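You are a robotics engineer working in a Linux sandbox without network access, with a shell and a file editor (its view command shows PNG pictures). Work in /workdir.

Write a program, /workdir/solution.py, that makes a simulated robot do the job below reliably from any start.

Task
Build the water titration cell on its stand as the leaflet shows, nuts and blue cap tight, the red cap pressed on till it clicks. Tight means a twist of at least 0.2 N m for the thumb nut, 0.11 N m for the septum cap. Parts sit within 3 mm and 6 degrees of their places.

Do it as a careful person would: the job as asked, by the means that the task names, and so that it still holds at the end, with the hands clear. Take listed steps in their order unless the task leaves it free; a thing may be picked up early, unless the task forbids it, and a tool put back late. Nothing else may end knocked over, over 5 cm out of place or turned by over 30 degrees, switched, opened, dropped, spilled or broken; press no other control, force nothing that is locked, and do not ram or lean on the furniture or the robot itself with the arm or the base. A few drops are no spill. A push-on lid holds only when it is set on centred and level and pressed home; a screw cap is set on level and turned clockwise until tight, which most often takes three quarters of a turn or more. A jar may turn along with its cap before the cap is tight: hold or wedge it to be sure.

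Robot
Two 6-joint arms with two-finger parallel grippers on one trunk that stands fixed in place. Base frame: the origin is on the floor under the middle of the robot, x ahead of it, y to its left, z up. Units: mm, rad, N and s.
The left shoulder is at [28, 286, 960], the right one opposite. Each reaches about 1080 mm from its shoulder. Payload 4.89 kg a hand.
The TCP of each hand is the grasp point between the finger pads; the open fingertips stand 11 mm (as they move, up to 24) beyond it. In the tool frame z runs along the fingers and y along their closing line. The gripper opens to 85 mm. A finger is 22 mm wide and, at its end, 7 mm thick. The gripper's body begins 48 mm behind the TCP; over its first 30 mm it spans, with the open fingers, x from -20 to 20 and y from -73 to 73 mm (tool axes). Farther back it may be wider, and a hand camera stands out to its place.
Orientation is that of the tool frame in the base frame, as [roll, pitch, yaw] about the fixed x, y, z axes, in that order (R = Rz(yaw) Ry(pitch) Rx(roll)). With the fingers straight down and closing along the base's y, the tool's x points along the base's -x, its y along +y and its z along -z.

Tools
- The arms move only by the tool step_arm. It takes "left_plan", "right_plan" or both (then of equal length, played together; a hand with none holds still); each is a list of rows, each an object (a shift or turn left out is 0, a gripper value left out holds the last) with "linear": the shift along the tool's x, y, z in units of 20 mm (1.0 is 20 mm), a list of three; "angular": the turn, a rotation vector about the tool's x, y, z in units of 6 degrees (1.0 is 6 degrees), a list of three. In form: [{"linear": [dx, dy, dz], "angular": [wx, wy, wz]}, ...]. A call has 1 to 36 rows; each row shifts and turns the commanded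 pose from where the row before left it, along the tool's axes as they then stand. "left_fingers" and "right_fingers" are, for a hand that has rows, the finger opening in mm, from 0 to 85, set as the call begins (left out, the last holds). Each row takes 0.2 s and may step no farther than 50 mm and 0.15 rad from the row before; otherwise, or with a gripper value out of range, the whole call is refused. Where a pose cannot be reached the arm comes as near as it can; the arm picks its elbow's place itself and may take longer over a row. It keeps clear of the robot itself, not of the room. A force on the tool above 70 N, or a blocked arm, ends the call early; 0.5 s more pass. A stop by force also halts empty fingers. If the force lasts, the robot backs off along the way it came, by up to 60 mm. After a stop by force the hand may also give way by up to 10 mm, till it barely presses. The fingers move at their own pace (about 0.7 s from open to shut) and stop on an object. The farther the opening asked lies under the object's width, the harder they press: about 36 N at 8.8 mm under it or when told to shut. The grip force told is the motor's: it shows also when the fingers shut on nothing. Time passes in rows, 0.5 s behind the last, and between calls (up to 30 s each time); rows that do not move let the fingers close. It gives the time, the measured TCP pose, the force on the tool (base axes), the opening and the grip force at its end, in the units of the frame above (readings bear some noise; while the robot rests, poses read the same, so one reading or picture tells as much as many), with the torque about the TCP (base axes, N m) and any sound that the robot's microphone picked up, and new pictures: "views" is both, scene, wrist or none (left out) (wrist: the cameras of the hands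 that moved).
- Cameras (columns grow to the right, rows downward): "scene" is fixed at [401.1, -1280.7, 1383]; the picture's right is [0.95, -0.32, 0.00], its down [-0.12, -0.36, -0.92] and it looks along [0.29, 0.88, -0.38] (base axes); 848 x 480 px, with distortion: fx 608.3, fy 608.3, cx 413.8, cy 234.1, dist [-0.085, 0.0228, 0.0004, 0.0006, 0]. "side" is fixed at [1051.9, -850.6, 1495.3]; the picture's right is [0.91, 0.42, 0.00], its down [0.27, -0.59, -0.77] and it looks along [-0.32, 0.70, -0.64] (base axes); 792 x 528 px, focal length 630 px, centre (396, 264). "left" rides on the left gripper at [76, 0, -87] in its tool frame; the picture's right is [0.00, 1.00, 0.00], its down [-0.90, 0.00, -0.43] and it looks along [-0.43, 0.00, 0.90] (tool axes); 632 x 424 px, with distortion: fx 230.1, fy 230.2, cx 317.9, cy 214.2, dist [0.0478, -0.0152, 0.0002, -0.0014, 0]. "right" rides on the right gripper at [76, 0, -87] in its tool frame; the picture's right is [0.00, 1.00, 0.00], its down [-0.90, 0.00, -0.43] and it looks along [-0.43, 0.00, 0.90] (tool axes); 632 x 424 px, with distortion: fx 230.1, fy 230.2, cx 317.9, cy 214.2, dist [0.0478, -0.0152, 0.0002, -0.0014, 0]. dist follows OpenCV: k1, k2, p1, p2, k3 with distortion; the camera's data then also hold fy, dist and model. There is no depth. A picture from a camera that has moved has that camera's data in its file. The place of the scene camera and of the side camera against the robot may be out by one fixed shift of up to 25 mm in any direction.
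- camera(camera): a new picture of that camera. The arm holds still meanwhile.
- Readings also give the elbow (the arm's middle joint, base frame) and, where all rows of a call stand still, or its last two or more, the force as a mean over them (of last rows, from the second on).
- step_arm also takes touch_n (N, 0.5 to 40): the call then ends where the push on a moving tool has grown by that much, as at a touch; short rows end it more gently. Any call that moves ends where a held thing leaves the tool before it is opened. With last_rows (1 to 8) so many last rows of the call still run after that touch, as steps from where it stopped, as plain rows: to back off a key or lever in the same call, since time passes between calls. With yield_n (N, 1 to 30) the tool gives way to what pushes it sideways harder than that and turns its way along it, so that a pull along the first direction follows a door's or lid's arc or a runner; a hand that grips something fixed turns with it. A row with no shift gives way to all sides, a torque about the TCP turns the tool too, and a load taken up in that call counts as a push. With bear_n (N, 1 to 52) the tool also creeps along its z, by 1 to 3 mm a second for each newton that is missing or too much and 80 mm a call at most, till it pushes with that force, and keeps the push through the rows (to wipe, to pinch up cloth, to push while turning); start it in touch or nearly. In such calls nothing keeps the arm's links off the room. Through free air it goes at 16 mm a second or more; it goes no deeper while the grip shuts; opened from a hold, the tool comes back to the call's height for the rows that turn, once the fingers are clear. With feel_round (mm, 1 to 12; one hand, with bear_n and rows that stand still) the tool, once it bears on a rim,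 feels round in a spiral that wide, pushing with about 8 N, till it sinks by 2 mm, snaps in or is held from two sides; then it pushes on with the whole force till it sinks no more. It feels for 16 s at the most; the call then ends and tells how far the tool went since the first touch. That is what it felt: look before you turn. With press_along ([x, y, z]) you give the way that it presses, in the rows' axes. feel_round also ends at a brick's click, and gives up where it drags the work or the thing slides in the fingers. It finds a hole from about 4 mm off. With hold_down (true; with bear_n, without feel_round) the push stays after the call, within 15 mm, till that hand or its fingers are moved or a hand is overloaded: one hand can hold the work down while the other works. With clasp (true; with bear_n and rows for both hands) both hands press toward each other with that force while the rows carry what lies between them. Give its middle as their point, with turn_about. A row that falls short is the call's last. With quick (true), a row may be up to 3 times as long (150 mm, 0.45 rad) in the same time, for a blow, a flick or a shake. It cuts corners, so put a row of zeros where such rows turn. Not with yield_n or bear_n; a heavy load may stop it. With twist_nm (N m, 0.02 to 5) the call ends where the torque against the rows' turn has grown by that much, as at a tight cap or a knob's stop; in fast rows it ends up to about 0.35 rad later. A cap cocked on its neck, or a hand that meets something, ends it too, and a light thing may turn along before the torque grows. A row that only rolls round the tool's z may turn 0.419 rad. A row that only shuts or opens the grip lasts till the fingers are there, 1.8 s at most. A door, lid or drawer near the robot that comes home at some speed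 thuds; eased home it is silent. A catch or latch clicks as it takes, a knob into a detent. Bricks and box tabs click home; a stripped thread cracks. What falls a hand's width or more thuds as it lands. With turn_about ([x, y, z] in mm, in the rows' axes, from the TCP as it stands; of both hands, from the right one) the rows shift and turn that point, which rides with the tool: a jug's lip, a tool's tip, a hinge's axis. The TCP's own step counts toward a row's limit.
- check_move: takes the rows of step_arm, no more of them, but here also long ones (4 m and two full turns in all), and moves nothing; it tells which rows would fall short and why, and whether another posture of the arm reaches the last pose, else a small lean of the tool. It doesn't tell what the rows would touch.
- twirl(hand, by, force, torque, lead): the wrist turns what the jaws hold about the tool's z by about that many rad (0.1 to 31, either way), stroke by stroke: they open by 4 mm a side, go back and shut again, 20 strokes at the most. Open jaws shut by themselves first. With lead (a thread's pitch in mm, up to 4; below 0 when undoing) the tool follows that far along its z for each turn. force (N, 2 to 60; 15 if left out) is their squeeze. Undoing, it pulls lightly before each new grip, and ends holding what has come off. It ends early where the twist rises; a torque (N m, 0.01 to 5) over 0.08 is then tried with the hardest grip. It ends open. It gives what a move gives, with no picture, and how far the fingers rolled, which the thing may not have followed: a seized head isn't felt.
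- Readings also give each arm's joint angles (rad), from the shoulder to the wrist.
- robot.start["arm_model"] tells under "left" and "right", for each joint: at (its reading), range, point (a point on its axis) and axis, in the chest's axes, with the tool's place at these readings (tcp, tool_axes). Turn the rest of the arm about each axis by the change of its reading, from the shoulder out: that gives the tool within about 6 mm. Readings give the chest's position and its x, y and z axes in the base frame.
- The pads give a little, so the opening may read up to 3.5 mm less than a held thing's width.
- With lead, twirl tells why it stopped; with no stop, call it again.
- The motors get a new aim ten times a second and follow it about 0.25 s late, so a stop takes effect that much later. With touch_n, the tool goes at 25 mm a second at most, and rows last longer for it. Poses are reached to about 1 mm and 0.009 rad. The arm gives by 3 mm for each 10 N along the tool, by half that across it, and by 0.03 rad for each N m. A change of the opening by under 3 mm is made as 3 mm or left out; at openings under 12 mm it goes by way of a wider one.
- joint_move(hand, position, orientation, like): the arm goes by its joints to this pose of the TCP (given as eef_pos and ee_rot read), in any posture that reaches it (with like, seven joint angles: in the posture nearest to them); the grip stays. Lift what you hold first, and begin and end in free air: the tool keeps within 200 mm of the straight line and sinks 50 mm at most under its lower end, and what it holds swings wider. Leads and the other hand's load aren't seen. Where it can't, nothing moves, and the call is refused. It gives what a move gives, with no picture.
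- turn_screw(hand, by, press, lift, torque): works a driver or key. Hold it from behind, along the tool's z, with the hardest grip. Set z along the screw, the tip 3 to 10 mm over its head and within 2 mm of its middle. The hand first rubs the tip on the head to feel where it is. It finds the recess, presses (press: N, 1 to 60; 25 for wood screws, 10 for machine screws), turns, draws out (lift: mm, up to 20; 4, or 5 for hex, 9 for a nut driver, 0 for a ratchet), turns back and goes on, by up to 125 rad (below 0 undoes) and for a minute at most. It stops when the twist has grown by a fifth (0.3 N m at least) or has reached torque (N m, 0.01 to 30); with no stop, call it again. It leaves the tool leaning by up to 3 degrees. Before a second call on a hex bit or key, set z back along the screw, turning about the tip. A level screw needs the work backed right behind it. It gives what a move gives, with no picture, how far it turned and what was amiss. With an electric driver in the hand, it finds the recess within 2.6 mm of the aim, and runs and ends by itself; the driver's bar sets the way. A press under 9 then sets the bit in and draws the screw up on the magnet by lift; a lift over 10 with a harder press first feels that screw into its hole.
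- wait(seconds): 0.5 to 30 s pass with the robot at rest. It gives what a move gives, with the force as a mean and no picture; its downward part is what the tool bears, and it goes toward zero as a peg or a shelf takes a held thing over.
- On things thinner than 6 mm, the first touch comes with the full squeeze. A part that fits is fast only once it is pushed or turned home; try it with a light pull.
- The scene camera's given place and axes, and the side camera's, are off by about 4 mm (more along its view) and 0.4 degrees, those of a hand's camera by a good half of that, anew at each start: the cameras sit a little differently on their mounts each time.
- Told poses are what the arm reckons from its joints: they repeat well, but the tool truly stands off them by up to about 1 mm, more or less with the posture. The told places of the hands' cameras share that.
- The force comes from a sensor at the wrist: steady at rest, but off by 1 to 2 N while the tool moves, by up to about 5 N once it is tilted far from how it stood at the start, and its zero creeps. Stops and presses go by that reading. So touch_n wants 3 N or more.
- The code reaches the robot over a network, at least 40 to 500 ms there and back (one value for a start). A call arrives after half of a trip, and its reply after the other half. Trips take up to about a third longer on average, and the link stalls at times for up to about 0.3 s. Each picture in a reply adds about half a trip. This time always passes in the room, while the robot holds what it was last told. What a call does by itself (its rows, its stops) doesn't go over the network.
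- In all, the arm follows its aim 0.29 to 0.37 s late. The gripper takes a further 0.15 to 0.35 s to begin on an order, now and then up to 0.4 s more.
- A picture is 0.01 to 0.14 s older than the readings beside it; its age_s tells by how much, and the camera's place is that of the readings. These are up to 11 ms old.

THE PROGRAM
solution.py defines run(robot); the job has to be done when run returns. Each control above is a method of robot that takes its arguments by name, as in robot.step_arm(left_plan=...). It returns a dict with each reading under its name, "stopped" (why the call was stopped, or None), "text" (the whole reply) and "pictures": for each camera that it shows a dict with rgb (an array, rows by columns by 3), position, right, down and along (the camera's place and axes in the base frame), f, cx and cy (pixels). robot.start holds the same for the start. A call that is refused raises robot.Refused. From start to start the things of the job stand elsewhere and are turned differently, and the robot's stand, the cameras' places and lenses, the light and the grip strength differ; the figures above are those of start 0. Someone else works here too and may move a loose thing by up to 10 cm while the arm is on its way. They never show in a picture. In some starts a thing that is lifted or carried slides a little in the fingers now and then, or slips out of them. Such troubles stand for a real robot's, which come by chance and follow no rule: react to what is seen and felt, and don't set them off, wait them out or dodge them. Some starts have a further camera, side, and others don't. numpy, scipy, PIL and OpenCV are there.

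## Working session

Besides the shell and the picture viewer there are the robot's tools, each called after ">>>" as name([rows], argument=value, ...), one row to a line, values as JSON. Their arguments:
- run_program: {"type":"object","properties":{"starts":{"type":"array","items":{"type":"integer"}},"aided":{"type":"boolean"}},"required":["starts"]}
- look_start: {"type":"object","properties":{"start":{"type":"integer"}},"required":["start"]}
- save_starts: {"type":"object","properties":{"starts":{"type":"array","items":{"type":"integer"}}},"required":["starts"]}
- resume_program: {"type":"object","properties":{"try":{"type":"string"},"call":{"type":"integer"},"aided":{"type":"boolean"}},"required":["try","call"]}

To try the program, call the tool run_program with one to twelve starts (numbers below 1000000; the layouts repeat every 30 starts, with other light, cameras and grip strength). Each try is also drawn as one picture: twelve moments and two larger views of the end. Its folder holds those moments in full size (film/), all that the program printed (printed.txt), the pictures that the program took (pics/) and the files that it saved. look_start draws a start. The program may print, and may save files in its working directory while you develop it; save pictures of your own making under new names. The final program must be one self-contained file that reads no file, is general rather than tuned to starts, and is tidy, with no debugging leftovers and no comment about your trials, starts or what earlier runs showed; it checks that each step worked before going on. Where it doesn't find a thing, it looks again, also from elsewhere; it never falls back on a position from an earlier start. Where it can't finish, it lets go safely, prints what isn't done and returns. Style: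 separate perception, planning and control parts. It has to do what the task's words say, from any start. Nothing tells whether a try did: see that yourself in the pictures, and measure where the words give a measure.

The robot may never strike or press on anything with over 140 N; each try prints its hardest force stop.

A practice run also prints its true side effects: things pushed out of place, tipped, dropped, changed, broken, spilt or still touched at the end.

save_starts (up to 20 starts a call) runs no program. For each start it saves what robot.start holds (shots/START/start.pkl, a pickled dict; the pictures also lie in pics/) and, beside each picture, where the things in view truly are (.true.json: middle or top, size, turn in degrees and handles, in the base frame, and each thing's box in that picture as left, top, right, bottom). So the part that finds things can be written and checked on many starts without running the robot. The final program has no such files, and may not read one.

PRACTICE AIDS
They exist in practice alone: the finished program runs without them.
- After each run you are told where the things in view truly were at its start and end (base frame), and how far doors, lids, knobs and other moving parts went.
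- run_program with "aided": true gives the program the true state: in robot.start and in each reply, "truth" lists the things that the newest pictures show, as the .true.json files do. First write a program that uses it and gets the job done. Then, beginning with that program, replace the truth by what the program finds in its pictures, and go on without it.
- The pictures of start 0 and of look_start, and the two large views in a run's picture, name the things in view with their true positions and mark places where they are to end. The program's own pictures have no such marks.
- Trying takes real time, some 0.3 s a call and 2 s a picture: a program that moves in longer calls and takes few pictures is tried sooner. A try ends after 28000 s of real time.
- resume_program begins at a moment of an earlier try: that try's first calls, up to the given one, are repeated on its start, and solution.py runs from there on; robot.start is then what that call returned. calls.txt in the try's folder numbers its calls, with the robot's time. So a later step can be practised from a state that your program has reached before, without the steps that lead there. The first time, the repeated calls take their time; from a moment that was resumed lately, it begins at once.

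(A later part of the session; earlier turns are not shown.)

```bash
cd /workdir/w; cat src/25_find.py src/30_kin.py
```

```text
# Where a thing is searched by an outline rather than by its colour: the outline's level and the grid's cell.
OUTLINES = {'stand': (38, 2.5), 'holder': (30, 3), 'cover': (10, 3), 'cell': (81, 2), 'seal ring': (8, 2), 'nut': (15, 1.5)}
IN_HOLDER = {'septum': 24, 'drain': 4, 'indicator': 4}
LYING = (5, 5, 1.5, 0.12, 0.12, 0.25)
LEANING = (5, 5, 0, 0.04, 0.04, 0)


def is_round(kind):
    return kind not in ('stand', 'leaflet', 'holder', 'cover')


def on_bench(shape, axes):
    """The pose in which a shape with these axes touches the bench, with its middle above the origin."""
    return pose(-axes @ shape.middle * (1, 1, 0) + UP * (BENCH - (shape.cloud @ axes[2]).min()), axes)


def postures(kind):
    """The ways in which a part may rest: for each, its poses at the origin and the doubt about them."""
    shape = SHAPES[kind]
    if kind in IN_HOLDER:
        yield [pose(UP * (BENCH + IN_HOLDER[kind]))], ON_BENCH if kind == 'septum' else LEANING
    if kind not in ('stirrer', 'drain', 'indicator'):
        yield [on_bench(shape, np.eye(3))], ON_BENCH
    if kind in ('stopper', 'bush', 'septum', 'blue cap'):
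        yield [on_bench(shape, rot_x(np.pi))], ON_BENCH
    tilt = {'stopper': 78, 'bush': 82, 'generator': 87, 'drain': 87, 'indicator': 88}.get(kind, 90) * DEG
    if kind not in ('red cap', 'septum'):
        yaws = np.arange(0, 360, 20 if shape.height < 50 else 8) * DEG
        yield [on_bench(shape, rot_z(yaw) @ rot_y(tilt)) for yaw in yaws], LYING


def guesses(kind, views, area, others):
    """Likely places of a thing in an area of the bench: for each, some poses to try and the doubt about them."""
    shape = SHAPES[kind]
    if kind in OUTLINES:
        level, cell = OUTLINES[kind]
        chart = Chart(*area, cell)
        yaws = np.arange(0, 360, 4) * DEG if kind in ('holder', 'cover') else [0.0]
        score, yaw = chart.outlines(views, *shape.outline(level), yaws)
        for k in chart.peaks(score * chart.vacant(others), 10 if kind == 'nut' else 4, 0.1):
            turns = {'stand': np.arange(-175, 0, 4) * DEG, 'holder': (yaw[k], yaw[k] + np.pi)}.get(kind, [yaw[k]])
            yield [pose(chart.points[k], rot_z(a)) for a in turns], ON_BENCH if is_round(kind) else FLAT
        return
    chart = Chart(*area, 2.5)
    vacant = chart.vacant(others)
    for poses, doubt in postures(kind):
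        spots = [apply(T, shape.paint.mean(0)) for T in poses]
        level = spots[0][2] - BENCH
        score = chart.blobs(views, shape.colour, level, shape.radius) * (1 if level > 30 and kind in IN_HOLDER else vacant)
        for k in chart.peaks(score, 5 if shape.colour in HUES else 14, 0.05):
            yield [shifted(T, (chart.points[k] - spot) * (1, 1, 0)) for T, spot in zip(poses, spots)], doubt


def nearest_views(views, point, count=3):
    """The closest of the views that show a point."""
    showing = [view for view in views if view.shows(view.project(point + circle(6) * 12)).sum() > 3]
    return sorted(showing, key=lambda view: np.linalg.norm(view.eye - point))[:count]


def search(kind, views, area, others=()):
    """The poses of what looks like this thing in an area of the bench, the likeliest first, with their likeness."""
    shape, found = SHAPES[kind], []
    for poses, doubt in guesses(kind, views, area, others):
        near = nearest_views(views, apply(poses[0], shape.middle), 4)
        if near:
            T = best_of(shape, poses, near, level_shifts(4.5, 1.5))[1]
            T = refine(shape, T, near, doubt, reaches=(3, 2, 1.5), others=others)
            found.append((likeness(shape, T, near, others), T))
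    return sorted(found, key=lambda item: -item[0])


def find_leaflet(views, stand):
    """The leaflet leans behind the stand."""
    shape, axes = SHAPES['leaflet'], stand[:3, :3]
    poses = [stand @ pose((0, 220, 0), rot_z(yaw * DEG) @ rot_x(64 * DEG)) for yaw in range(-14, 15, 2)]
    views = nearest_views(views, apply(stand, (0, 200, 0)), 4)
    T = best_of(shape, poses, views, np.outer(np.arange(-60, 61, 2), axes[:, 1]))[1]
    T = best_of(shape, [T], views, np.outer(np.arange(-160, 161, 2), T[:3, 0]))[1]
    return refine(shape, T, views, FLAT)


def calibrate_by_pads(view):
    """Corrects a hand camera's mount by where the finger pads appear. Returns the pads as an item to fit."""
    pads, (view, frame) = pad_shape(view.opening), view.with_fingers()
    shifts = np.array(list(itertools.product(np.arange(-9, 9.1, 0.75), repeat=3)))[::2]
    shift = best_of(pads, [frame], [view], shifts)[1][:3, 3] - frame[:3, 3]
    view.camera.mount = view.camera.mount @ pose(-shift @ view.frame[:3, :3])
    item = (pads, frame, [view], np.zeros(6))
    fit([item], (3, 2, 1.5), camera=view.camera)
    return item


def find_in_hand(shape, T, view):
    """The pose of a held part that is expected at T, and its likeness. It may have slid or swung in the jaws."""
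    view, frame = view.with_fingers()
    fingers = [(pad_shape(view.opening, 13), frame)]
    axes = view.tool[:3, :3]
    pivot = apply(view.tool, (0, 0, finger_tip(view.opening) - 6))
    swings = [turned(T, turn(axes[:, 1], a * DEG), pivot) for a in range(-15, 16, 3)]
    slides = np.array([axes @ (x, 0, z) for x in np.arange(-3, 3.1, 1) for z in np.arange(-2, 10.1, 1)])
    tries = [refine(shape, start, [view], (1.5, 0.7, 1.0, 0.02, 0.06, 0.03), others=fingers, axes=axes, reaches=(4, 2.5, 1.5, 1.5))
             for start in (T, best_of(shape, swings, [view], slides, fingers)[1])]
    scores = [likeness(shape, P, [view], fingers) for P in tries]
    best = int(scores[1] > scores[0] + 0.06)
    return tries[best], scores[best]


class Thing:
    def __init__(self, kind, T=None):
        self.kind, self.shape, self.pose = kind, SHAPES[kind], T
        self.fitted = False

    @property
    def middle(self):
        return apply(self.pose, self.shape.middle)

    @property
    def cloud(self):
        return apply(self.pose, self.shape.cloud)


class Scene:
    """Where everything is thought to be. The parts are listed in the order in which they are told apart."""

    WORK_AREA = ((-570, -243), (570, 270))
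    BACK_ROW = Slab.box(-650, 650, 295, 420, 0, 260).surface(20)

    def __init__(self):
        self.stand, self.leaflet, self.holder = Thing('stand'), Thing('leaflet'), Thing('holder')
        self.parts = [Thing(kind) for kind in (
            'cover', 'cell', 'seal ring', 'generator', 'blue cap', 'red cap', 'indicator', 'drain', 'septum',
            'stopper', 'drying tube', 'nut', 'nut', 'bush', 'stirrer')]

    def __getitem__(self, kind):
        return next(thing for thing in self.things() if thing.kind == kind)

    def things(self, *but):
        return [thing for thing in (self.stand, self.leaflet, self.holder, *self.parts)
                if thing.pose is not None and thing not in but]

    def others(self, *but):
        return [(thing.shape, thing.pose) for thing in self.things(*but)]

    def clouds(self, *but):
        return [thing.cloud for thing in self.things(*but)] + [apply(self.stand.pose, self.BACK_ROW)]

    def locate(self, thing, views, area=None, least=0.3):
        """Searches the views for a thing, and notes its pose if it is there."""
        found = search(thing.kind, views, area or (self.stand.pose, *self.WORK_AREA), self.others(thing))
        log('   locate', thing.kind, [(round(float(m), 2), T[:3, 3].round(), T[2, 2].round(1)) for m, T in found[:2]])
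        if found and found[0][0] > least:
            thing.pose = found[0][1]
            return True
        return False


def around(point, reach):
    """A square area of the bench."""
    return pose(point), (-reach, -reach), (reach, reach)


# ======================================================================================================
# Planning
# ======================================================================================================

SIDE = {'left': 1, 'right': -1}
UPPER_ARM, FOREARM, WRIST_SIDE, WRIST_OUT, TOOL = 425.0, 392.0, 134.0, 100.0, 242.0
STRETCH = 812.0
WRIST_RANGE = 2.95
DOWN = np.diag([-1.0, 1.0, -1.0])


def shoulder(hand):
    return np.array([60.0, 420.0 * SIDE[hand], 960.0])


def flange(hand):
    return np.array([[-1, 0, 0], [0, 0, -SIDE[hand]], [0, -SIDE[hand], 0]])


def arm_plane(hand, T):
    """The arm's swing, the wrist's pitch and bend, and how far out and up the forearm has to reach."""
    wrist = T[:3, 3] - TOOL * T[:3, 2] - shoulder(hand)
    swing = np.arctan2(wrist[1], wrist[0]) + SIDE[hand] * np.arcsin(WRIST_SIDE / max(np.hypot(*wrist[:2]), 200))
    along, wrist = T[:3, 2] @ rot_z(swing), wrist @ rot_z(swing)
    pitch, bend = np.arctan2(-along[0], -along[2]), np.arccos(np.clip(-SIDE[hand] * along[1], -1, 1))
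    return swing, pitch, bend, wrist[0] - WRIST_OUT * np.cos(pitch), wrist[2] + WRIST_OUT * np.sin(pitch)


def joints(hand, T, slack=0.0):
    """Swing, shoulder, elbow, pitch, bend and roll for a tool pose, or None if it is out of easy reach."""
    swing, pitch, bend, out, up = arm_plane(hand, T)
    span = np.hypot(out, up)
    rest = (rot_z(swing) @ rot_y(pitch) @ rot_x(SIDE[hand] * bend)).T @ T[:3, :3] @ flange(hand).T
    roll = np.arctan2(rest[0, 2], rest[0, 0])
    easy = (SIDE[hand] * swing > -1.0 - 0.03 * slack and span < STRETCH + slack and out > 230 - 20 * slack and abs(roll) < WRIST_RANGE + 0.03 * slack
            and abs(bend - np.pi / 2) < 1.15 + 0.03 * slack and -1.75 - 0.03 * slack < pitch < 1.2 + 0.03 * slack)
    if not easy:
        return None
    elbow = np.arccos(min((span ** 2 - UPPER_ARM ** 2 - FOREARM ** 2) / (2 * UPPER_ARM * FOREARM), 1))
    lift = np.arctan2(out, up) - np.arctan2(FOREARM * np.sin(elbow), UPPER_ARM + FOREARM * np.cos(elbow))
    return np.array([swing, lift, elbow, pitch, bend, roll])


def skeleton(hand, q):
    """The elbow, the forearm's end and the two wrist joints."""
    swing, lift, elbow, pitch = q[:4]
    a = np.array([UPPER_ARM * np.sin(lift), 0, UPPER_ARM * np.cos(lift)])
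    b = a + (FOREARM * np.sin(lift + elbow), 0, FOREARM * np.cos(lift + elbow))
    c = b - (0, SIDE[hand] * WRIST_SIDE, 0)
    d = c + (WRIST_OUT * np.cos(pitch), 0, -WRIST_OUT * np.sin(pitch))
    return shoulder(hand) + np.array([a, b, c, d]) @ rot_z(swing).T


def tool_pose(hand, q):
    axes = rot_z(q[0]) @ rot_y(q[3]) @ rot_x(SIDE[hand] * q[4]) @ rot_y(q[5]) @ flange(hand)
    return pose(skeleton(hand, q)[3] + TOOL * axes[:, 2], axes)


def arm_balls(hand, T):
    """Centres of balls, 62 mm in radius, that cover the forearm and the wrist."""
    q = joints(hand, T, slack=8)
    if q is None:
        return T[None, :3, 3] - TOOL * T[:3, 2]
    bones = skeleton(hand, q)
    return np.vstack([np.linspace(a, b, n) for a, b, n in zip(bones, bones[1:], (8, 3, 3))])


def within_reach(hand, T):
    """T, drawn back toward the shoulder as far as the arm needs."""
    for _ in range(3):
        swing, _, _, out, up = arm_plane(hand, T)
        over = out - np.sqrt(max((STRETCH - 1) ** 2 - up ** 2, 0))
        T = shifted(T, -rot_z(swing)[:, 0] * max(over, 0))
    return T


def between(A, B, step, angle):
    """Poses on the straight way from A (left out) to B."""
    spin = Rotation.from_matrix(B[:3, :3] @ A[:3, :3].T).as_rotvec()
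    n = max(1, int(np.ceil(max(np.linalg.norm(B[:3, 3] - A[:3, 3]) / step, np.linalg.norm(spin) / angle))))
    return [pose(A[:3, 3] + (B[:3, 3] - A[:3, 3]) * k / n, Rotation.from_rotvec(spin * k / n).as_matrix() @ A[:3, :3])
            for k in range(1, n + 1)]


def by_joints(hand, A, B):
    """Poses on the way from A (left out) to B on which all joints turn evenly, or None."""
    a, b = joints(hand, A, slack=4), joints(hand, B, slack=4)
    if a is None or b is None:
        return None
    fine = [tool_pose(hand, q) for q in np.linspace(a, b, 9)]
    longest = max(max(np.linalg.norm(s[:3]) / 42, np.linalg.norm(s[3:]) / 0.13)
                  for s in (untwist(inverse(P) @ Q) for P, Q in zip(fine, fine[1:])))
    return [tool_pose(hand, q) for q in np.linspace(a, b, int(8 * longest) + 2)[1:-1]] + [B]


class Room:
    """What a hand must keep clear of: the bench, and a cloud of points for each thing."""

    def __init__(self, clouds):
        self.clouds = [(cloud, cloud.min(0), cloud.max(0)) for cloud in clouds]

    def hand_gap(self, T, opening, within=16.0):
        """The hand's distance from the things, as far as it is under `within`."""
        frames, halves = hand_boxes(opening)
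        frames = T @ frames
        spans = np.einsum('kij,kj->ki', np.abs(frames[:, :3, :3]), halves) + within
        lows, highs = frames[:, :3, 3] - spans, frames[:, :3, 3] + spans
        gap = within
        for cloud, low, high in self.clouds:
            for j in np.flatnonzero(((lows < high) & (highs > low)).all(1)):
                beyond = np.abs((cloud - frames[j, :3, 3]) @ frames[j, :3, :3]) - halves[j]
                outside = np.maximum(beyond, 0)
                gap = min(gap, np.sqrt(np.einsum('ij,ij->i', outside, outside).min()))
        return gap

    def gap_of_points(self, points, radius, within=16.0):
        """The distance of balls round these points from the things."""
        gap = within
        for cloud, low, high in self.clouds:
            near = points[((points > low - radius - gap) & (points < high + radius + gap)).all(1)]
            if len(near):
                gap = min(gap, cdist(near, cloud).min() - radius)
        return gap

    def arm_gap(self, hand, T):
        balls = arm_balls(hand, T)
        return min(self.gap_of_points(balls, 62), balls[:, 2].min() - 62 - BENCH)

    def gap(self, hand, T, opening, load=None):
        """The least distance of arm, hand and load (points in the tool frame) from the things."""
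        gap = min(self.hand_gap(T, opening), self.arm_gap(hand, T))
        return gap if load is None else min(gap, self.gap_of_points(apply(T, load), 2))


def lowest(T, opening, load=None):
    """The height above the bench of the lowest point of hand and load."""
    points = hand_corners(opening).reshape(-1, 3)
    return apply(T, points if load is None else np.vstack([points, load]))[:, 2].min() - BENCH


def route(room, hand, start, goal, opening, load=None):
    """Poses that lead up from `start`, over everything and down to `goal`, or None."""
    near = apart(start, goal) < 110 and np.linalg.norm(untwist(inverse(start) @ goal)[3:]) < 0.5
    ends = [min(room.gap(hand, T, opening, load) - 1.5, 12) for T in (start, goal)]
    heights = [lowest(T, opening, load) for T in (start, goal)]

    def rise(T, by):
        return [within_reach(hand, P) for P in between(T, shifted(T, UP * by), 20, 1)] if by > 1 else []

    def clear(poses, margin):
        return all(room.gap(hand, T, opening, load) >= margin for T in poses)

    for level in ([min(heights), max(heights)] if near else []) + list(range(125, 400, 30)):
        up, down = ([T] + rise(T, level - height) for T, height in zip((start, goal), heights))
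        across = by_joints(hand, up[-1], down[-1])
        if across is None or min(lowest(T, opening, load) for T in across) < level - (3 if near else 20):
            continue
        dense = [T for A, B in zip([up[-1]] + across, across) for T in between(A, B, 22, 0.1)]
        if clear(dense, min(ends) if level < 125 else 12) and clear(up[1:], ends[0]) and clear(down[1:], ends[1]):
            return up[2:-1:2] + up[1:][-1:] + across + down[-3:0:-2] + down[:1] * (len(down) > 1)
    return None


CAMERA = pose((76, 0, -87), np.array([[0, -0.9028, -0.4301], [1, 0, 0], [0, -0.4301, 0.9028]]))


def leaning(yaw, tilt):
    """Tool axes with level jaws: the fingers point down, and by `tilt` toward `yaw`, away from the camera."""
    return rot_z(yaw) @ rot_y(-tilt) @ DOWN


def bearing(hand, point):
    """The direction in which the arm reaches out to a point."""
    return arm_plane(hand, pose(point, DOWN))[0]


def resting(hand):
    return pose((400, 540 * SIDE[hand], 1100), leaning(0.6 * SIDE[hand], 0))


def resting_cloud(hand):
    """Points round a resting arm, which the other arm has to keep well away from."""
    T = resting(hand)
    centres = np.vstack([arm_balls(hand, T), apply(T, np.outer(np.arange(-200, 1, 50), UP))])
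    return (centres[:, None] + 135 * unit(np.array(list(itertools.product((-1, 0, 1), repeat=3))))).reshape(-1, 3)
```

```bash
cd /workdir/w; cat src/35_grasp.py src/40_arm.py dev.py exp6.py off.py build.sh
```

```text
# A way to take a part from one pose to another. `hold` is the tool's pose in the part's frame.
Transfer = collections.namedtuple('Transfer', 'cost hand hold source target opening')
SPIN_STEP = 15 * DEG


def is_lying(T):
    return abs(T[2, 2]) < 0.7


def spins(kind, T):
    """The poses that put a part in the same place as T does, and whose y axis is level."""
    if not is_round(kind):
        return [T]
    if is_lying(T):
        y = unit(np.cross(UP, T[:3, 2]))
        return [pose(T[:3, 3], np.column_stack([np.cross(side * y, T[:3, 2]), side * y, T[:3, 2]])) for side in (1, -1)]
    return [T @ pose(axes=rot_z(a)) for a in np.arange(0, 2 * np.pi - 0.01, SPIN_STEP)]


def best_hold(kind, tilt, floors, seated):
    """The tool's pose on a part at this tilt from its axis, and the length of the contact.

    The fingertips stay above each floor (a normal and a level in the part's frame) and, if the part is to be
    seated, above the gripped stretch's lower end.
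    """
    grip, axes = GRIPS[kind], leaning(0, tilt)
    x, z = np.meshgrid(np.arange(-16, 16.1, 1), np.arange(grip.low - 12, grip.high + 12, 0.5))
    tips = np.column_stack([x.ravel(), 0 * x.ravel(), z.ravel()])
    edge = tips[:, None] + np.linspace(-11, 11, 12)[:, None] * axes[:, 0]
    allowed = np.ones(len(tips), bool)
    for normal, level in floors:
        allowed &= (edge @ normal).min(1) >= level + 1.3
    if seated and kind != 'stirrer':
        allowed &= ((edge[..., 2] >= grip.low) | (np.abs(edge[..., 0]) > grip.ledge + 1)).all(1)
    line = (np.outer(np.arange(grip.low + 0.25, grip.high, 0.5), UP) - tips[:, None]) @ axes
    inset = np.minimum(np.minimum(11 - np.abs(line[..., 0]), -line[..., 2]), 26 + line[..., 2])
    contact = 0.5 * ramp(inset, 0, 2.5).sum(1) * allowed
    merit = np.minimum(contact, 20) + 0.02 * np.clip(inset, 0, 8).sum(1) * allowed - 0.02 * np.abs(tips[:, 0])
    k = merit.argmax()
    return pose(tips[k] - finger_tip(grip.width) * axes[:, 2], axes), contact[k]


def holds(kind, source, target, seated):
    """The holds that suit a part at both ends of a transfer, each with its cost."""
    grip, shape = GRIPS[kind], SHAPES[kind]
    floors = [(T[2, :3], (shape.cloud @ T[2, :3]).min()) for T in (source, target)]
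    leans = [np.arctan2(-T[2, 0], T[2, 2]) for T in (source, target)]
    for angle in leans[1] + np.radians([0, 8, -8, 15, -15, 22, -22, 30, -30, 38, -38, 45, -45, 52, -52]):
        tilts = [abs(np.angle(np.exp(1j * (angle - lean)))) / DEG for lean in leans]
        if max(tilts) < (31 if seated else 56):
            hold, contact = best_hold(kind, angle, floors, seated)
            cost = (tilts[0] + (3 if seated else 1) * tilts[1]) / 30 + 6 / max(contact, 0.1)
            if contact < 1.8:
                continue
            if kind == 'cover':
                for yaw, skew in itertools.product((45, 135, 225, 315), (0, -10, 10)):
                    yield cost + abs(skew) / 20 + 0.5 * (yaw % 180 == 135), pose((*grip.at, 0), rot_z((yaw + skew) * DEG)) @ hold
            else:
                for side in (1, -1)[:1 + (grip.at[1] > 0)]:
                    yield cost, shifted(hold, (0, side * grip.at[1], 0))


class Site:
    """One end of a transfer: the poses that the part may have there, and what is around it.

    `supports` are the things that the fingertips come close to by design; `rise` is the straight way up from there.
    """

    def __init__(self, poses, obstacles, supports, rise, sweep=0):
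        self.poses, self.room, self.supports = poses, Room(obstacles), Room(supports)
        self.rise, self.sweep = rise, sweep

    def cost(self, hand, T, opening):
        """What it costs to have the tool at T; infinite if it cannot get there."""
        q = joints(hand, T)
        if q is None or joints(hand, shifted(T, UP * self.rise)) is None or lowest(T, opening) < 0.6:
            return np.inf
        if apply(T, hand_corners(opening)[10:])[..., 2].min() < BENCH + 8 or self.room.arm_gap(hand, T) < 12:
            return np.inf
        gap = 12.0
        for lift in (0, 12, 30, 55):
            raised = shifted(T, UP * lift)
            gap = min(gap, self.room.hand_gap(raised, opening, gap))
            if gap < 1.5 or self.supports.hand_gap(raised, opening, 2.0) < 0.3:
                return np.inf
        return 8 / gap + 0.25 * abs(q[5]) + 0.3 * (q[2] < 0.4)

    def best(self, hand, hold, opening):
        """The cheapest of the part's poses for this hold. A part to be screwed needs room for a stroke."""
        costs = np.array([self.cost(hand, T @ hold, opening) for T in self.poses])
        costs = np.max([np.roll(costs, k) for k in range(self.sweep + 1)], axis=0)
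        return costs.min(), self.poses[costs.argmin()]


def plan_transfer(kind, source, target, hand_costs, seated):
    """The cheapest way to take a part from one site to the other, or None."""
    def postures_at(site):
        groups = {}
        for T in site.poses:
            groups.setdefault(round(np.arctan2(-T[2, 0], T[2, 2]) / (np.pi / 2)) % 4, []).append(T)
        for poses in groups.values():
            part = copy.copy(site)
            part.poses = poses
            yield part

    options = [(cost + hand_cost + (5 - margin) / 2, hand, hold, a, b, GRIPS[kind].width + 2 * margin)
               for a in postures_at(source) for b in postures_at(target)
               for cost, hold in holds(kind, a.poses[0], b.poses[0], seated)
               for hand, hand_cost in hand_costs.items() for margin in (5, 2.5)]
    best = Transfer(np.inf, *[None] * 5)
    for cost, hand, hold, a, b, opening in sorted(options, key=lambda option: option[0]):
        if cost + 1.4 >= best.cost:
            break
        there, start = a.best(hand, hold, opening)
        if cost + there + 0.7 < best.cost:
            here, end = b.best(hand, hold, GRIPS[kind].width + 6)
            if cost + there + here < best.cost:
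                best = Transfer(cost + there + here, hand, hold, start, end, opening)
    return best if best.hand else None


def other_hand(hand):
    return HANDS[1 - HANDS.index(hand)]


def pick_site(scene, part, extra=()):
    supports = [scene.holder] if part.kind in IN_HOLDER else []
    rise = 40 if supports else 12
    return Site(spins(part.kind, part.pose), scene.clouds(part, *supports) + list(extra), [t.cloud for t in supports], rise)


def hover_height(step):
    """How far above its place a part is held for aiming."""
    return {'stirrer': 66, 'seal ring': 24}.get(step.kind, step.entry + 12)


def seat_site(scene, step, built):
    """The site of a step's place, when the steps in `built` have been done."""
    place = scene.stand.pose @ step.place
    poses = spins(step.kind, place)
    if step.kind == 'stirrer':
        poses += spins(step.kind, turned(place, rot_z(np.pi), apply(place, SHAPES['stirrer'].middle)))
    near = ('cover', step.host) if step.kind != 'stirrer' else ()
    clouds = [(done.kind, apply(scene.stand.pose @ done.place, SHAPES[done.kind].cloud)) for done in built]
    clouds.append(('stand', scene.stand.cloud))
    loose = scene.clouds(scene.stand, *[part for part in scene.parts if part.fitted or part.kind == step.kind])
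    return Site(poses, loose + [cloud for kind, cloud in clouds if kind not in near],
                [cloud for kind, cloud in clouds if kind in near], hover_height(step), 6 if step.twist else 0)


# ======================================================================================================
# Control
# ======================================================================================================

class Trouble(Exception):
    """A step did not go as planned."""


class Arm:
    """One arm with its gripper and camera. `aim` follows the pose that the robot was last told."""

    def __init__(self, robot, hand):
        self.robot, self.hand = robot, hand
        self.mount = np.eye(4)
        self.take(robot.start)
        self.aim = self.pose

    def take(self, reply):
        self.reply = reply
        self.pose = pose(reply[self.hand + '_eef_pos'],
                         Rotation.from_euler('xyz', reply[self.hand + '_ee_rot']).as_matrix())
        self.opening = reply[self.hand + '_grip_width']
        self.squeeze = reply[self.hand + '_grip_force']
        self.force = np.array(reply.get(self.hand + '_mean force', reply[self.hand + '_wrist_force']), float)
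        self.torque = np.array(reply[self.hand + '_torque'], float)

    def play(self, poses, still=0, fingers=None, **options):
        """Runs through the poses, one row each; returns why it was stopped, or None."""
        poses = list(poses)
        poses += [poses[-1] if poses else self.aim] * still
        if fingers is not None:
            options[self.hand + '_fingers'] = float(np.clip(fingers, 0, 85))
        for first in range(0, len(poses), 36):
            part = poses[first:first + 36]
            steps = [untwist(inverse(A) @ B) for A, B in zip([self.aim] + part, part)]
            rows = [{'linear': (s[:3] / 20).tolist(), 'angular': (s[3:] / (6 * DEG)).tolist()} for s in steps]
            self.take(self.robot.step_arm(**{self.hand + '_plan': rows}, **options))
            self.aim = part[-1]
            trace(self, options)
            if self.reply['stopped']:
                self.aim = self.pose
                return self.reply['stopped']
        return None

    def line(self, goal, step=40.0, **options):
        return self.play(between(self.aim, goal, step, 0.13), **options)

    def follow(self, poses, **options):
        """A move through free air, after which the arm is where it aims."""
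        poses = [T for A, B in zip([self.aim] + poses, poses) for T in between(A, B, 48, 0.145)]
        stopped = self.play(poses, **options)
        off = untwist(inverse(self.aim) @ self.pose)
        self.aim = self.pose
        if stopped or np.linalg.norm(off[:3]) > 12:
            raise Trouble(f'the {self.hand} arm did not get through: {stopped or "it fell short"}')

    def jaws(self, opening):
        self.play([], still=4, fingers=opening)

    def look(self, blocked=True):
        picture = self.robot.camera(camera=self.hand)['pictures'][self.hand]
        corners = apply(self.pose, hand_corners(self.opening)[:12] * (1, 1, 1))
        view = View(picture, self.mount, corners if blocked else ())
        view.tool, view.opening = self.pose, self.opening
        keep(self, picture)
        return view


import pickle, time
np.set_printoptions(precision=2, suppress=True, linewidth=200)
LOG = open('log.txt', 'w')
SHOT = [0]
def log(*a): print(*a, file=LOG, flush=True)
def trace(arm, options):
    r = arm.reply; extra = [l for l in r['text'].split('\n') if not l.startswith(('left', 'right', 'chest', 'time_s', 'stopped', 'pictures'))]
    log(f"   {r['time_s']:.0f}s {arm.hand[0]}", arm.pose[:3, 3], 'off', arm.pose[:3, 3] - arm.aim[:3, 3], 'F', arm.force, 'T', arm.torque, 'w', arm.opening, arm.squeeze, options or '', (r['stopped'] or '')[:150], extra or '')
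def keep(arm, picture):
    SHOT[0] += 1
    p = dict(picture); p['png'] = cv2.imencode('.png', p.pop('rgb'))[1]
    with open('views.pkl', 'ab') as f: pickle.dump(dict(n=SHOT[0], hand=arm.hand, picture=p, tool=arm.pose, opening=arm.opening, mount=arm.mount.copy(), time=arm.reply['time_s'], truth=arm.reply.get('truth')), f)
    log('   shot', SHOT[0])


def rough_stand(views):
    chart = Chart((300, -900), (1150, 600), 2.5); best = []
    for view in views:
        for xy in chart.peaks(chart.circles([view], (36, 30), 38), 4, 30):
            m, T = best_of(SHAPES['stand'], [pose((*xy, BENCH), rot_z(a * DEG)) for a in range(-170, -10, 4)], [view], level_shifts(2, 2))
            T = refine(SHAPES['stand'], T, [view], FLAT); best.append((edge_match(SHAPES['stand'], T, [view]), T))
    return max(best, key=lambda b: b[0])


def run(robot):
    arms = {h: Arm(robot, h) for h in HANDS}
    m, S = rough_stand([View(robot.start['pictures'][c]) for c in ('scene', 'side') if c in robot.start['pictures']])
    log('stand', m, S[:3, 3], heading(S) / DEG)
    room = Room([apply(S, SHAPES['stand'].cloud), apply(S, Slab.box(-400, 400, 230, 400, 0, 270).surface(15))])
    spots = [(-400, -170, 0), (-370, 10, 25), (-150, 0, -25), (-140, -180, 0), (110, -180, 0), (120, 0, 25), (340, 10, -25), (360, -170, 0)]
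    busy = None
    for x, y, dy in spots:
        eye = apply(S, (x, y, 305)); opts = []
        for h in HANDS:
            R = leaning(heading(S) + np.pi / 2 + dy * DEG, 0)
            want = pose(eye - R @ CAMERA[:3, 3], R); T = within_reach(h, want)
            opts.append((apart(T, want) + 0.1 * np.linalg.norm(eye - shoulder(h)) + 1e4 * (joints(h, T) is None), h, T))
        _, h, T = min(opts, key=lambda o: o[0])
        if busy != h:
            o = arms['left' if h == 'right' else 'right']; o.follow(by_joints(o.hand, o.aim, resting(o.hand))); busy = h
        a = arms[h]; way = route(room, h, a.aim, T, 85)
        log(h, _, len(way or []))
        a.follow(way, still=1); a.look()
"""offline helper: loads the real source + saved views"""
import glob, pickle, os, sys, time
sys.path.insert(0, '/workdir/w')
src = ''.join(open(f).read() for f in sorted(glob.glob('/workdir/w/src/*.py')))
open('/tmp/all_src.py', 'w').write(src)
def log(*a): print(*a)
def trace(*a): pass
def keep(*a): pass
exec(compile(src, '/tmp/all_src.py', 'exec'))
np.set_printoptions(precision=2, suppress=True, linewidth=200)
from truth import truth
def shots(run):
    out = []
    with open(f'/workdir/runs/{run}/views.pkl', 'rb') as f:
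        while True:
            try: d = pickle.load(f)
            except EOFError: break
            d['picture']['rgb'] = cv2.imdecode(d['picture'].pop('png'), 1); out.append(d)
    return out
def view_of(d, mount=None, blocked=True):
    cam = mount
    if not isinstance(cam, Camera): cam = Camera(); cam.mount = d['mount'].copy() if mount is None else mount; cam.neutral = d.get('neutral')
    v = View(d['picture'], cam, apply(d['tool'], hand_corners(d['opening'])[:12]) if blocked else ())
    v.tool, v.opening, v.hand, v.raw = d['tool'], d['opening'], d['hand'], d['picture']['rgb']
    return v
SURVEYS = {int(p.split('start')[-1]): os.path.basename(p) for p in sorted(glob.glob('/workdir/runs/01[23]_start*'))}
def draw(view, items, scale=2, crop=None, colour=(0, 255, 0), others=()):
    im = cv2.resize(view.raw, None, fx=scale, fy=scale, interpolation=cv2.INTER_CUBIC)
    for shape, T in items:
        p, _ = view.edges(shape, T, others)
        if len(p):
            for u in view.project(p):
                cv2.circle(im, tuple(np.round(((u + 0.5) * scale - 0.5)).astype(int)), 0 if scale < 4 else 1, colour, -1)
    if crop is not None:
        c = (view.project(crop[0]) + 0.5) * scale; r = crop[1] * scale
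        im = cv2.getRectSubPix(im, (2 * r, 2 * r), (float(round(c[0])) - 0.5, float(round(c[1])) - 0.5))
    return im
def sheet(ims, cols, path):
    ims = list(ims); ims += [ims[0] * 0] * (-len(ims) % cols)
    cv2.imwrite(path, np.vstack([np.hstack(ims[i:i + cols]) for i in range(0, len(ims), cols)])[..., ::-1])
NAMES = {'titration cell': 'cell', 'cell stirrer': 'stirrer', 'seal ring': 'seal ring', 'cell cover': 'cover', 'septum': 'septum', 'electrode bush': 'bush', 'bored stopper': 'stopper',
         'indicator electrode': 'indicator', 'drain tube': 'drain', 'generator electrode': 'generator', 'drying tube': 'drying tube', 'thumb nut': 'nut', 'septum cap': 'blue cap',
         'drying tube cap': 'red cap', 'electrode holder': 'holder'}
def true_poses(s):
    out = []
    for t in truth(s % 30):
        k = NAMES.get(t['name'])
        if not k: continue
        sh = SHAPES[k]; R = rot_z(t['yaw'] * DEG)
        if k == 'stirrer': R = R @ rot_y(np.pi / 2)
        elif t['tilt'] > 170: R = R @ rot_y(np.pi)
        elif t['tilt'] > 60: R = R @ rot_y(t['tilt'] * DEG)
        c = np.array(t['centre'], float)
        if t['tilt'] < 10 and k != 'stirrer': c[2] = (744 if k in ('drain', 'indicator') else 764 if k == 'septum' else 740) + sh.height / 2
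        if k == 'stirrer': c[2] = 744.5
        out.append((k, pose(c - R @ sh.middle, R), t['tilt']))
    return out
ROUGH = pickle.load(open('/workdir/w/stand_rough.pkl', 'rb'))
#!/bin/bash
# usage: build.sh experiment.py  -> solution.py with dev hooks
cd /workdir; cat w/src/*.py w/dev.py "$@" > solution.py; python3 -m py_compile solution.py
```

```bash
cd /workdir/w; ls; cat t14.py t16.py truth.py; ls ../runs; ls ../runs/013_start28 2>/dev/null | head
```

```text
a.png
b.png
build.sh
cam.py
dev.py
exp1.py
exp2.py
exp3.py
exp4.py
exp5.py
exp6.py
kin_test.py
lib0.py
mounts.pkl
off.py
scene0.png
scene1.png
scene2.png
scene3.png
scene4.png
side.py
src
stand_rough.pkl
t1.py
t10.py
t11.py
t12.py
t13.py
t14.py
t15.py
t16.py
t2.py
t3.py
t4.py
t5.py
t6.py
t7.py
t8.py
t9.py
truth.py
from off import *
ORDER=['holder','cover','cell','seal ring','generator','blue cap','red cap','indicator','drain','septum','stopper','drying tube','nut','nut','bush','stirrer']
def go(s):
    D=shots(SURVEYS[s]); C={h:Camera() for h in HANDS}; pads={}; t0=time.time()
    for d in D:
        if d['hand'] not in pads: pads[d['hand']]=calibrate_by_pads(view_of(d,C[d['hand']],False))
    V=[view_of(d,C[d['hand']]) for d in D]
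    m,S=search('stand',V,(ROUGH[s],(-90,-90),(90,90)))[0]
    L=find_leaflet(V,S); others=[(SHAPES['stand'],S),(SHAPES['leaflet'],L)]
    line=f'{s}: stand {m:.2f} leaf {edge_match(SHAPES["leaflet"],L,V):.2f} {apply(inverse(S),L[:3,3])[:2].round()} |'; TP=true_poses(s)
    for k in ORDER:
        t=time.time(); F=search(k,V,(S,(-600,-260),(600,300)),others); sh=SHAPES[k]
        def err(T): return min((np.linalg.norm(apply(T,sh.middle)-apply(P,sh.middle)),(abs(angle_between(T[:3,2],P[:3,2])/DEG-90)-90 if k=='stirrer' else (np.arccos(np.clip(T[2,2],-1,1))-np.arccos(P[2,2]))/DEG)) for kk,P,_ in TP+([(k,T,0)] if k not in [x[0] for x in TP] else []) if kk==k)
        if not F: line+=f' {k} NONE |'; continue
        e,a=err(F[0][1]); wrong=[m for m,T in F if err(T)[0]>6 or abs(err(T)[1])>25]
        R.setdefault(k,[]).append((F[0][0],max(wrong,default=0),e,time.time()-t))
        if e>2.6 or abs(a)>8 or max(wrong,default=0)>F[0][0]-0.08: line+=f' {k} {F[0][0]:.2f}/{max(wrong,default=0):.2f} e{e:.1f} a{a:.0f} |'
        others.append((sh,F[0][1]))
    print(line,f'{time.time()-t0:.0f}s',flush=True)
R={}
for s in ([int(a) for a in sys.argv[1:]] or sorted(SURVEYS)): go(s)
for k,v in R.items(): v=np.array(v); print(f'{k:12} score min/med',v[:,0].min().round(2),np.median(v[:,0]).round(2),'wrong max',v[:,1].max().round(2),'err',np.median(v[:,2]).round(2),'t',v[:,3].mean().round(2))
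from off import *
def scene_of(s):
    sc=Scene(); S=ROUGH[s].copy(); 
    if s!=25: S=pose((round((S[0,3]-20)/50)*50+20,round((S[1,3]-20)/50)*50+20,740),rot_z(-np.pi/2))
    else: S=pose((594,-495,740),rot_z(-135*DEG))
    sc.stand.pose=S; sc.leaflet.pose=S@pose((0,225,0),rot_x(64*DEG)); TP=true_poses(s)
    for t in [sc.holder]+sc.parts:
        for i,(k,T,tl) in enumerate(TP):
            if k==t.kind: t.pose=T; del TP[i]; break
    if sc.holder.pose is None:
        T=sc['indicator'].pose; sc.holder.pose=T@pose((-23,-24,-4))
    return sc
if __name__=='__main__':
  for s in ([int(a) for a in sys.argv[1:]] or range(30)):
    sc=scene_of(s); line=f'{s}:'; t0=time.time()
    for i,st in enumerate(STEPS):
        p=next((p for p in sc.parts if p.kind==st.kind and not p.fitted and p.pose is not None),None)
        if p is None: line+=' ?'; continue
        tr=plan_transfer(st.kind,pick_site(sc,p),seat_site(sc,st,STEPS[:i]),{'left':0,'right':0},True)
        if tr: T=tr.target@tr.hold; line+=f" {st.kind[:4]}:{tr.hand[0]}{np.arcsin(-T[2,0])/DEG:.0f}"+(f'({tr.cost:.0f})' if tr.cost>7 else '')
        else: line+=f' {st.kind[:4].upper()}:NONE'+('' if p.pose[2,2]>.9 or st.kind=='stirrer' else '*')
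        p.pose=sc.stand.pose@st.place; p.fitted=True
    print(line,f'{time.time()-t0:.0f}s',flush=True)
import json,glob,numpy as np
def truth(s):
    out={}
    for c in ('scene','side','left','right'):
        try: t=json.load(open(f'/workdir/shots/{s}/pics/000_{c}.true.json'))
        except Exception: continue
        for th in t['things']:
            k=(th['name'],tuple(th['centre']))
            out[k]=th
    return list(out.values())
003_start27
004_start0
005_start0
006_start26
007_start2
008_start2
009_start2
010_start2
011_start0
011_start1
011_start25
012_start0
012_start1
012_start6
013_start13
013_start18
013_start19
013_start2
013_start20
013_start23
013_start25
013_start27
013_start28
013_start3
013_start7
013_start9
calls.txt
film
film.png
log.txt
pics
printed.txt
solution.py
views.pkl
```

View /workdir/start0/pics/000_side.png

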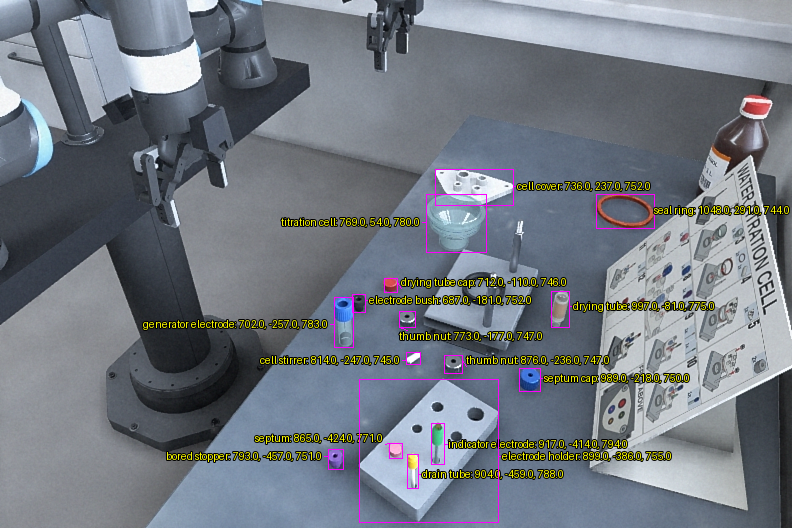

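View /workdir/start0/pics/000_left.png

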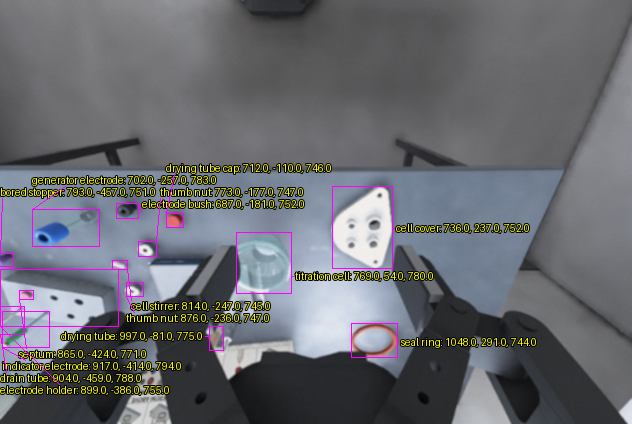

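```bash
cd /workdir; for d in runs/00[3-9]* runs/010*; do echo $d $(ls $d/pics | wc -l) $(ls $d | tr '\n' ' '); done; cat w/exp2.py | head -40; cat shots/0/pics/000_side.true.json | head -c 2500
```

```text
runs/003_start27 8 pics
runs/004_start0 24 calls.txt film film.png pics printed.txt shots.pkl solution.py
runs/005_start0 26 calls.txt film film.png pics printed.txt shots.pkl solution.py
runs/006_start26 28 calls.txt film film.png pics printed.txt shots.pkl solution.py
runs/007_start2 8 calls.txt film film.png pics printed.txt solution.py
runs/008_start2 118 calls.txt film film.png log.txt pics printed.txt shots.pkl solution.py
runs/009_start2 98 calls.txt film film.png log.txt pics printed.txt shots.pkl solution.py
runs/010_start2 28 calls.txt film film.png log.txt pics printed.txt shots.pkl solution.py
def run(robot):
    b=Bot(robot)
    b.go('left',[450,450,1100],tool())
    h='right'
    b.go(h,[800,0,1050],tool(30,50,30))
    r=b.snap(h,'x')
    L=[t for t in r['truth'] if t['name']=='leaflet'][0]; print(L)
    az=L['yaw']+90
    c=np.array(L['centre']); A=Rz(np.radians(az)); t=np.radians(26)
    n=A@[-np.cos(t),0,np.sin(t)]; u=A@[np.sin(t),0,np.cos(t)]; l=A@[0,1,0]
    R=tool(az,55,az)
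    for v in (75,0,-60):
        for w in ((-130,0,130) if v!=0 else (130,0,-130)):
            for d in range(135,260,5):
                cam=c+u*v+l*w+n*d
                p=cam-R@[76,0,-87]
                if ik(h,p,R)[1]<810: break
            print(d)
            b.go(h,p,R); b.snap(h,'l')
    b.save()
{"time_s": 0.0, "things": [{"name": "titration cell", "centre": [769.0, 54.0, 780.0], "size": [108.0, 108.0, 81.0], "yaw": 117.0, "tilt": 0, "foot_top_z": [740.0, 821.0], "box": [426, 194, 486, 252]}, {"name": "cell stirrer", "centre": [814.0, -247.0, 745.0], "size": [25.0, 9.0, 9.0], "yaw": -116.0, "tilt": 0, "foot_top_z": [740.0, 749.0], "box": [406, 352, 420, 364]}, {"name": "seal ring", "centre": [1048.0, 291.0, 744.0], "size": [110.0, 110.0, 8.0], "yaw": 91.0, "tilt": 0, "foot_top_z": [740.0, 748.0], "box": [596, 194, 654, 228]}, {"name": "cell cover", "centre": [736.0, 237.0, 752.0], "size": [172.0, 112.0, 24.0], "yaw": 3.0, "tilt": 0, "foot_top_z": [740.0, 764.0], "box": [435, 169, 513, 205]}, {"name": "septum", "centre": [865.0, -424.0, 771.0], "size": [17.0, 17.0, 14.0], "yaw": -105.0, "tilt": 0, "foot_top_z": [764.0, 778.0], "box": [389, 443, 402, 458]}, {"name": "electrode bush", "centre": [687.0, -181.0, 752.0], "size": [22.0, 22.0, 24.0], "yaw": -177.0, "tilt": 0, "foot_top_z": [740.0, 764.0], "box": [352, 294, 365, 312]}, {"name": "bored stopper", "centre": [793.0, -457.0, 751.0], "size": [19.0, 19.0, 22.0], "yaw": 2.0, "tilt": 0, "foot_top_z": [740.0, 762.0], "box": [328, 449, 343, 469]}, {"name": "indicator electrode", "centre": [917.0, -414.0, 794.0], "size": [14.0, 14.0, 101.0], "yaw": -105.0, "tilt": 0, "foot_top_z": [744.0, 845.0], "box": [431, 423, 444, 464]}, {"name": "drain tube", "centre": [904.0, -459.0, 788.0], "size": [12.0, 12.0, 88.0], "yaw":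 -105.0, "tilt": 2, "foot_top_z": [744.0, 832.0], "box": [407, 454, 418, 488]}, {"name": "generator electrode", "centre": [702.0, -257.0, 783.0], "size": [28.0, 28.0, 86.0], "yaw": 89.0, "tilt": 0, "foot_top_z": [740.0, 826.0], "box": [334, 297, 353, 347]}, {"name": "drying tube", "centre": [997.0, -81.0, 775.0], "size": [22.0, 22.0, 70.0], "yaw": -42.0, "tilt": 0, "foot_top_z": [740.0, 810.0], "box": [551, 291, 569, 327]}, {"name": "thumb nut", "centre": [876.0, -236.0, 747.0], "size": [26.0, 26.0, 15.0], "yaw": 155.0, "tilt": 0, "foot_top_z": [740.0, 755.0], "box": [444, 355, 462, 373]}, {"name": "thumb nut", "centre": [773.0, -177.0, 747.0], "size": [26.0, 26.0, 15.0], "yaw": 141.0, "tilt": 0, "foot_top_z": [740.0, 755.0], "box": [399, 311, 415, 327]}, {"name": "septum cap", "centre": [989.0, -218.0, 750.0], "size": [28.0, 28.0, 20.0], "yaw": -38.0, "tilt": 0, "foot_top_z": [740.0, 759.0], "box": [519, 368, 540, 391]}, {"name": "drying tube cap", "centre": [712.0, -110.0, 746.0], "size":
```

```bash
cd /workdir; ls runs/006_start26/pics; python3 - <<'E'
import cv2,glob,numpy as np
f=sorted(glob.glob('runs/006_start26/pics/*right.png'))
print(f)
ims=[cv2.imread(x) for x in f[-9:]]
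ims=[cv2.rotate(i,cv2.ROTATE_180) for i in ims]
cv2.imwrite('w/a.png',np.vstack([np.hstack(ims[i:i+3]) for i in (0,3,6)]))
E
```

```text
000_left.json
000_left.png
000_right.json
000_right.png
000_scene.json
000_scene.png
000_side.json
000_side.png
003_right.json
003_right.png
006_right.json
006_right.png
008_right.json
008_right.png
010_right.json
010_right.png
013_right.json
013_right.png
015_right.json
015_right.png
017_right.json
017_right.png
020_right.json
020_right.png
022_right.json
022_right.png
024_right.json
024_right.png
['runs/006_start26/pics/000_right.png', 'runs/006_start26/pics/003_right.png', 'runs/006_start26/pics/006_right.png', 'runs/006_start26/pics/008_right.png', 'runs/006_start26/pics/010_right.png', 'runs/006_start26/pics/013_right.png', 'runs/006_start26/pics/015_right.png', 'runs/006_start26/pics/017_right.png', 'runs/006_start26/pics/020_right.png', 'runs/006_start26/pics/022_right.png', 'runs/006_start26/pics/024_right.png']
```

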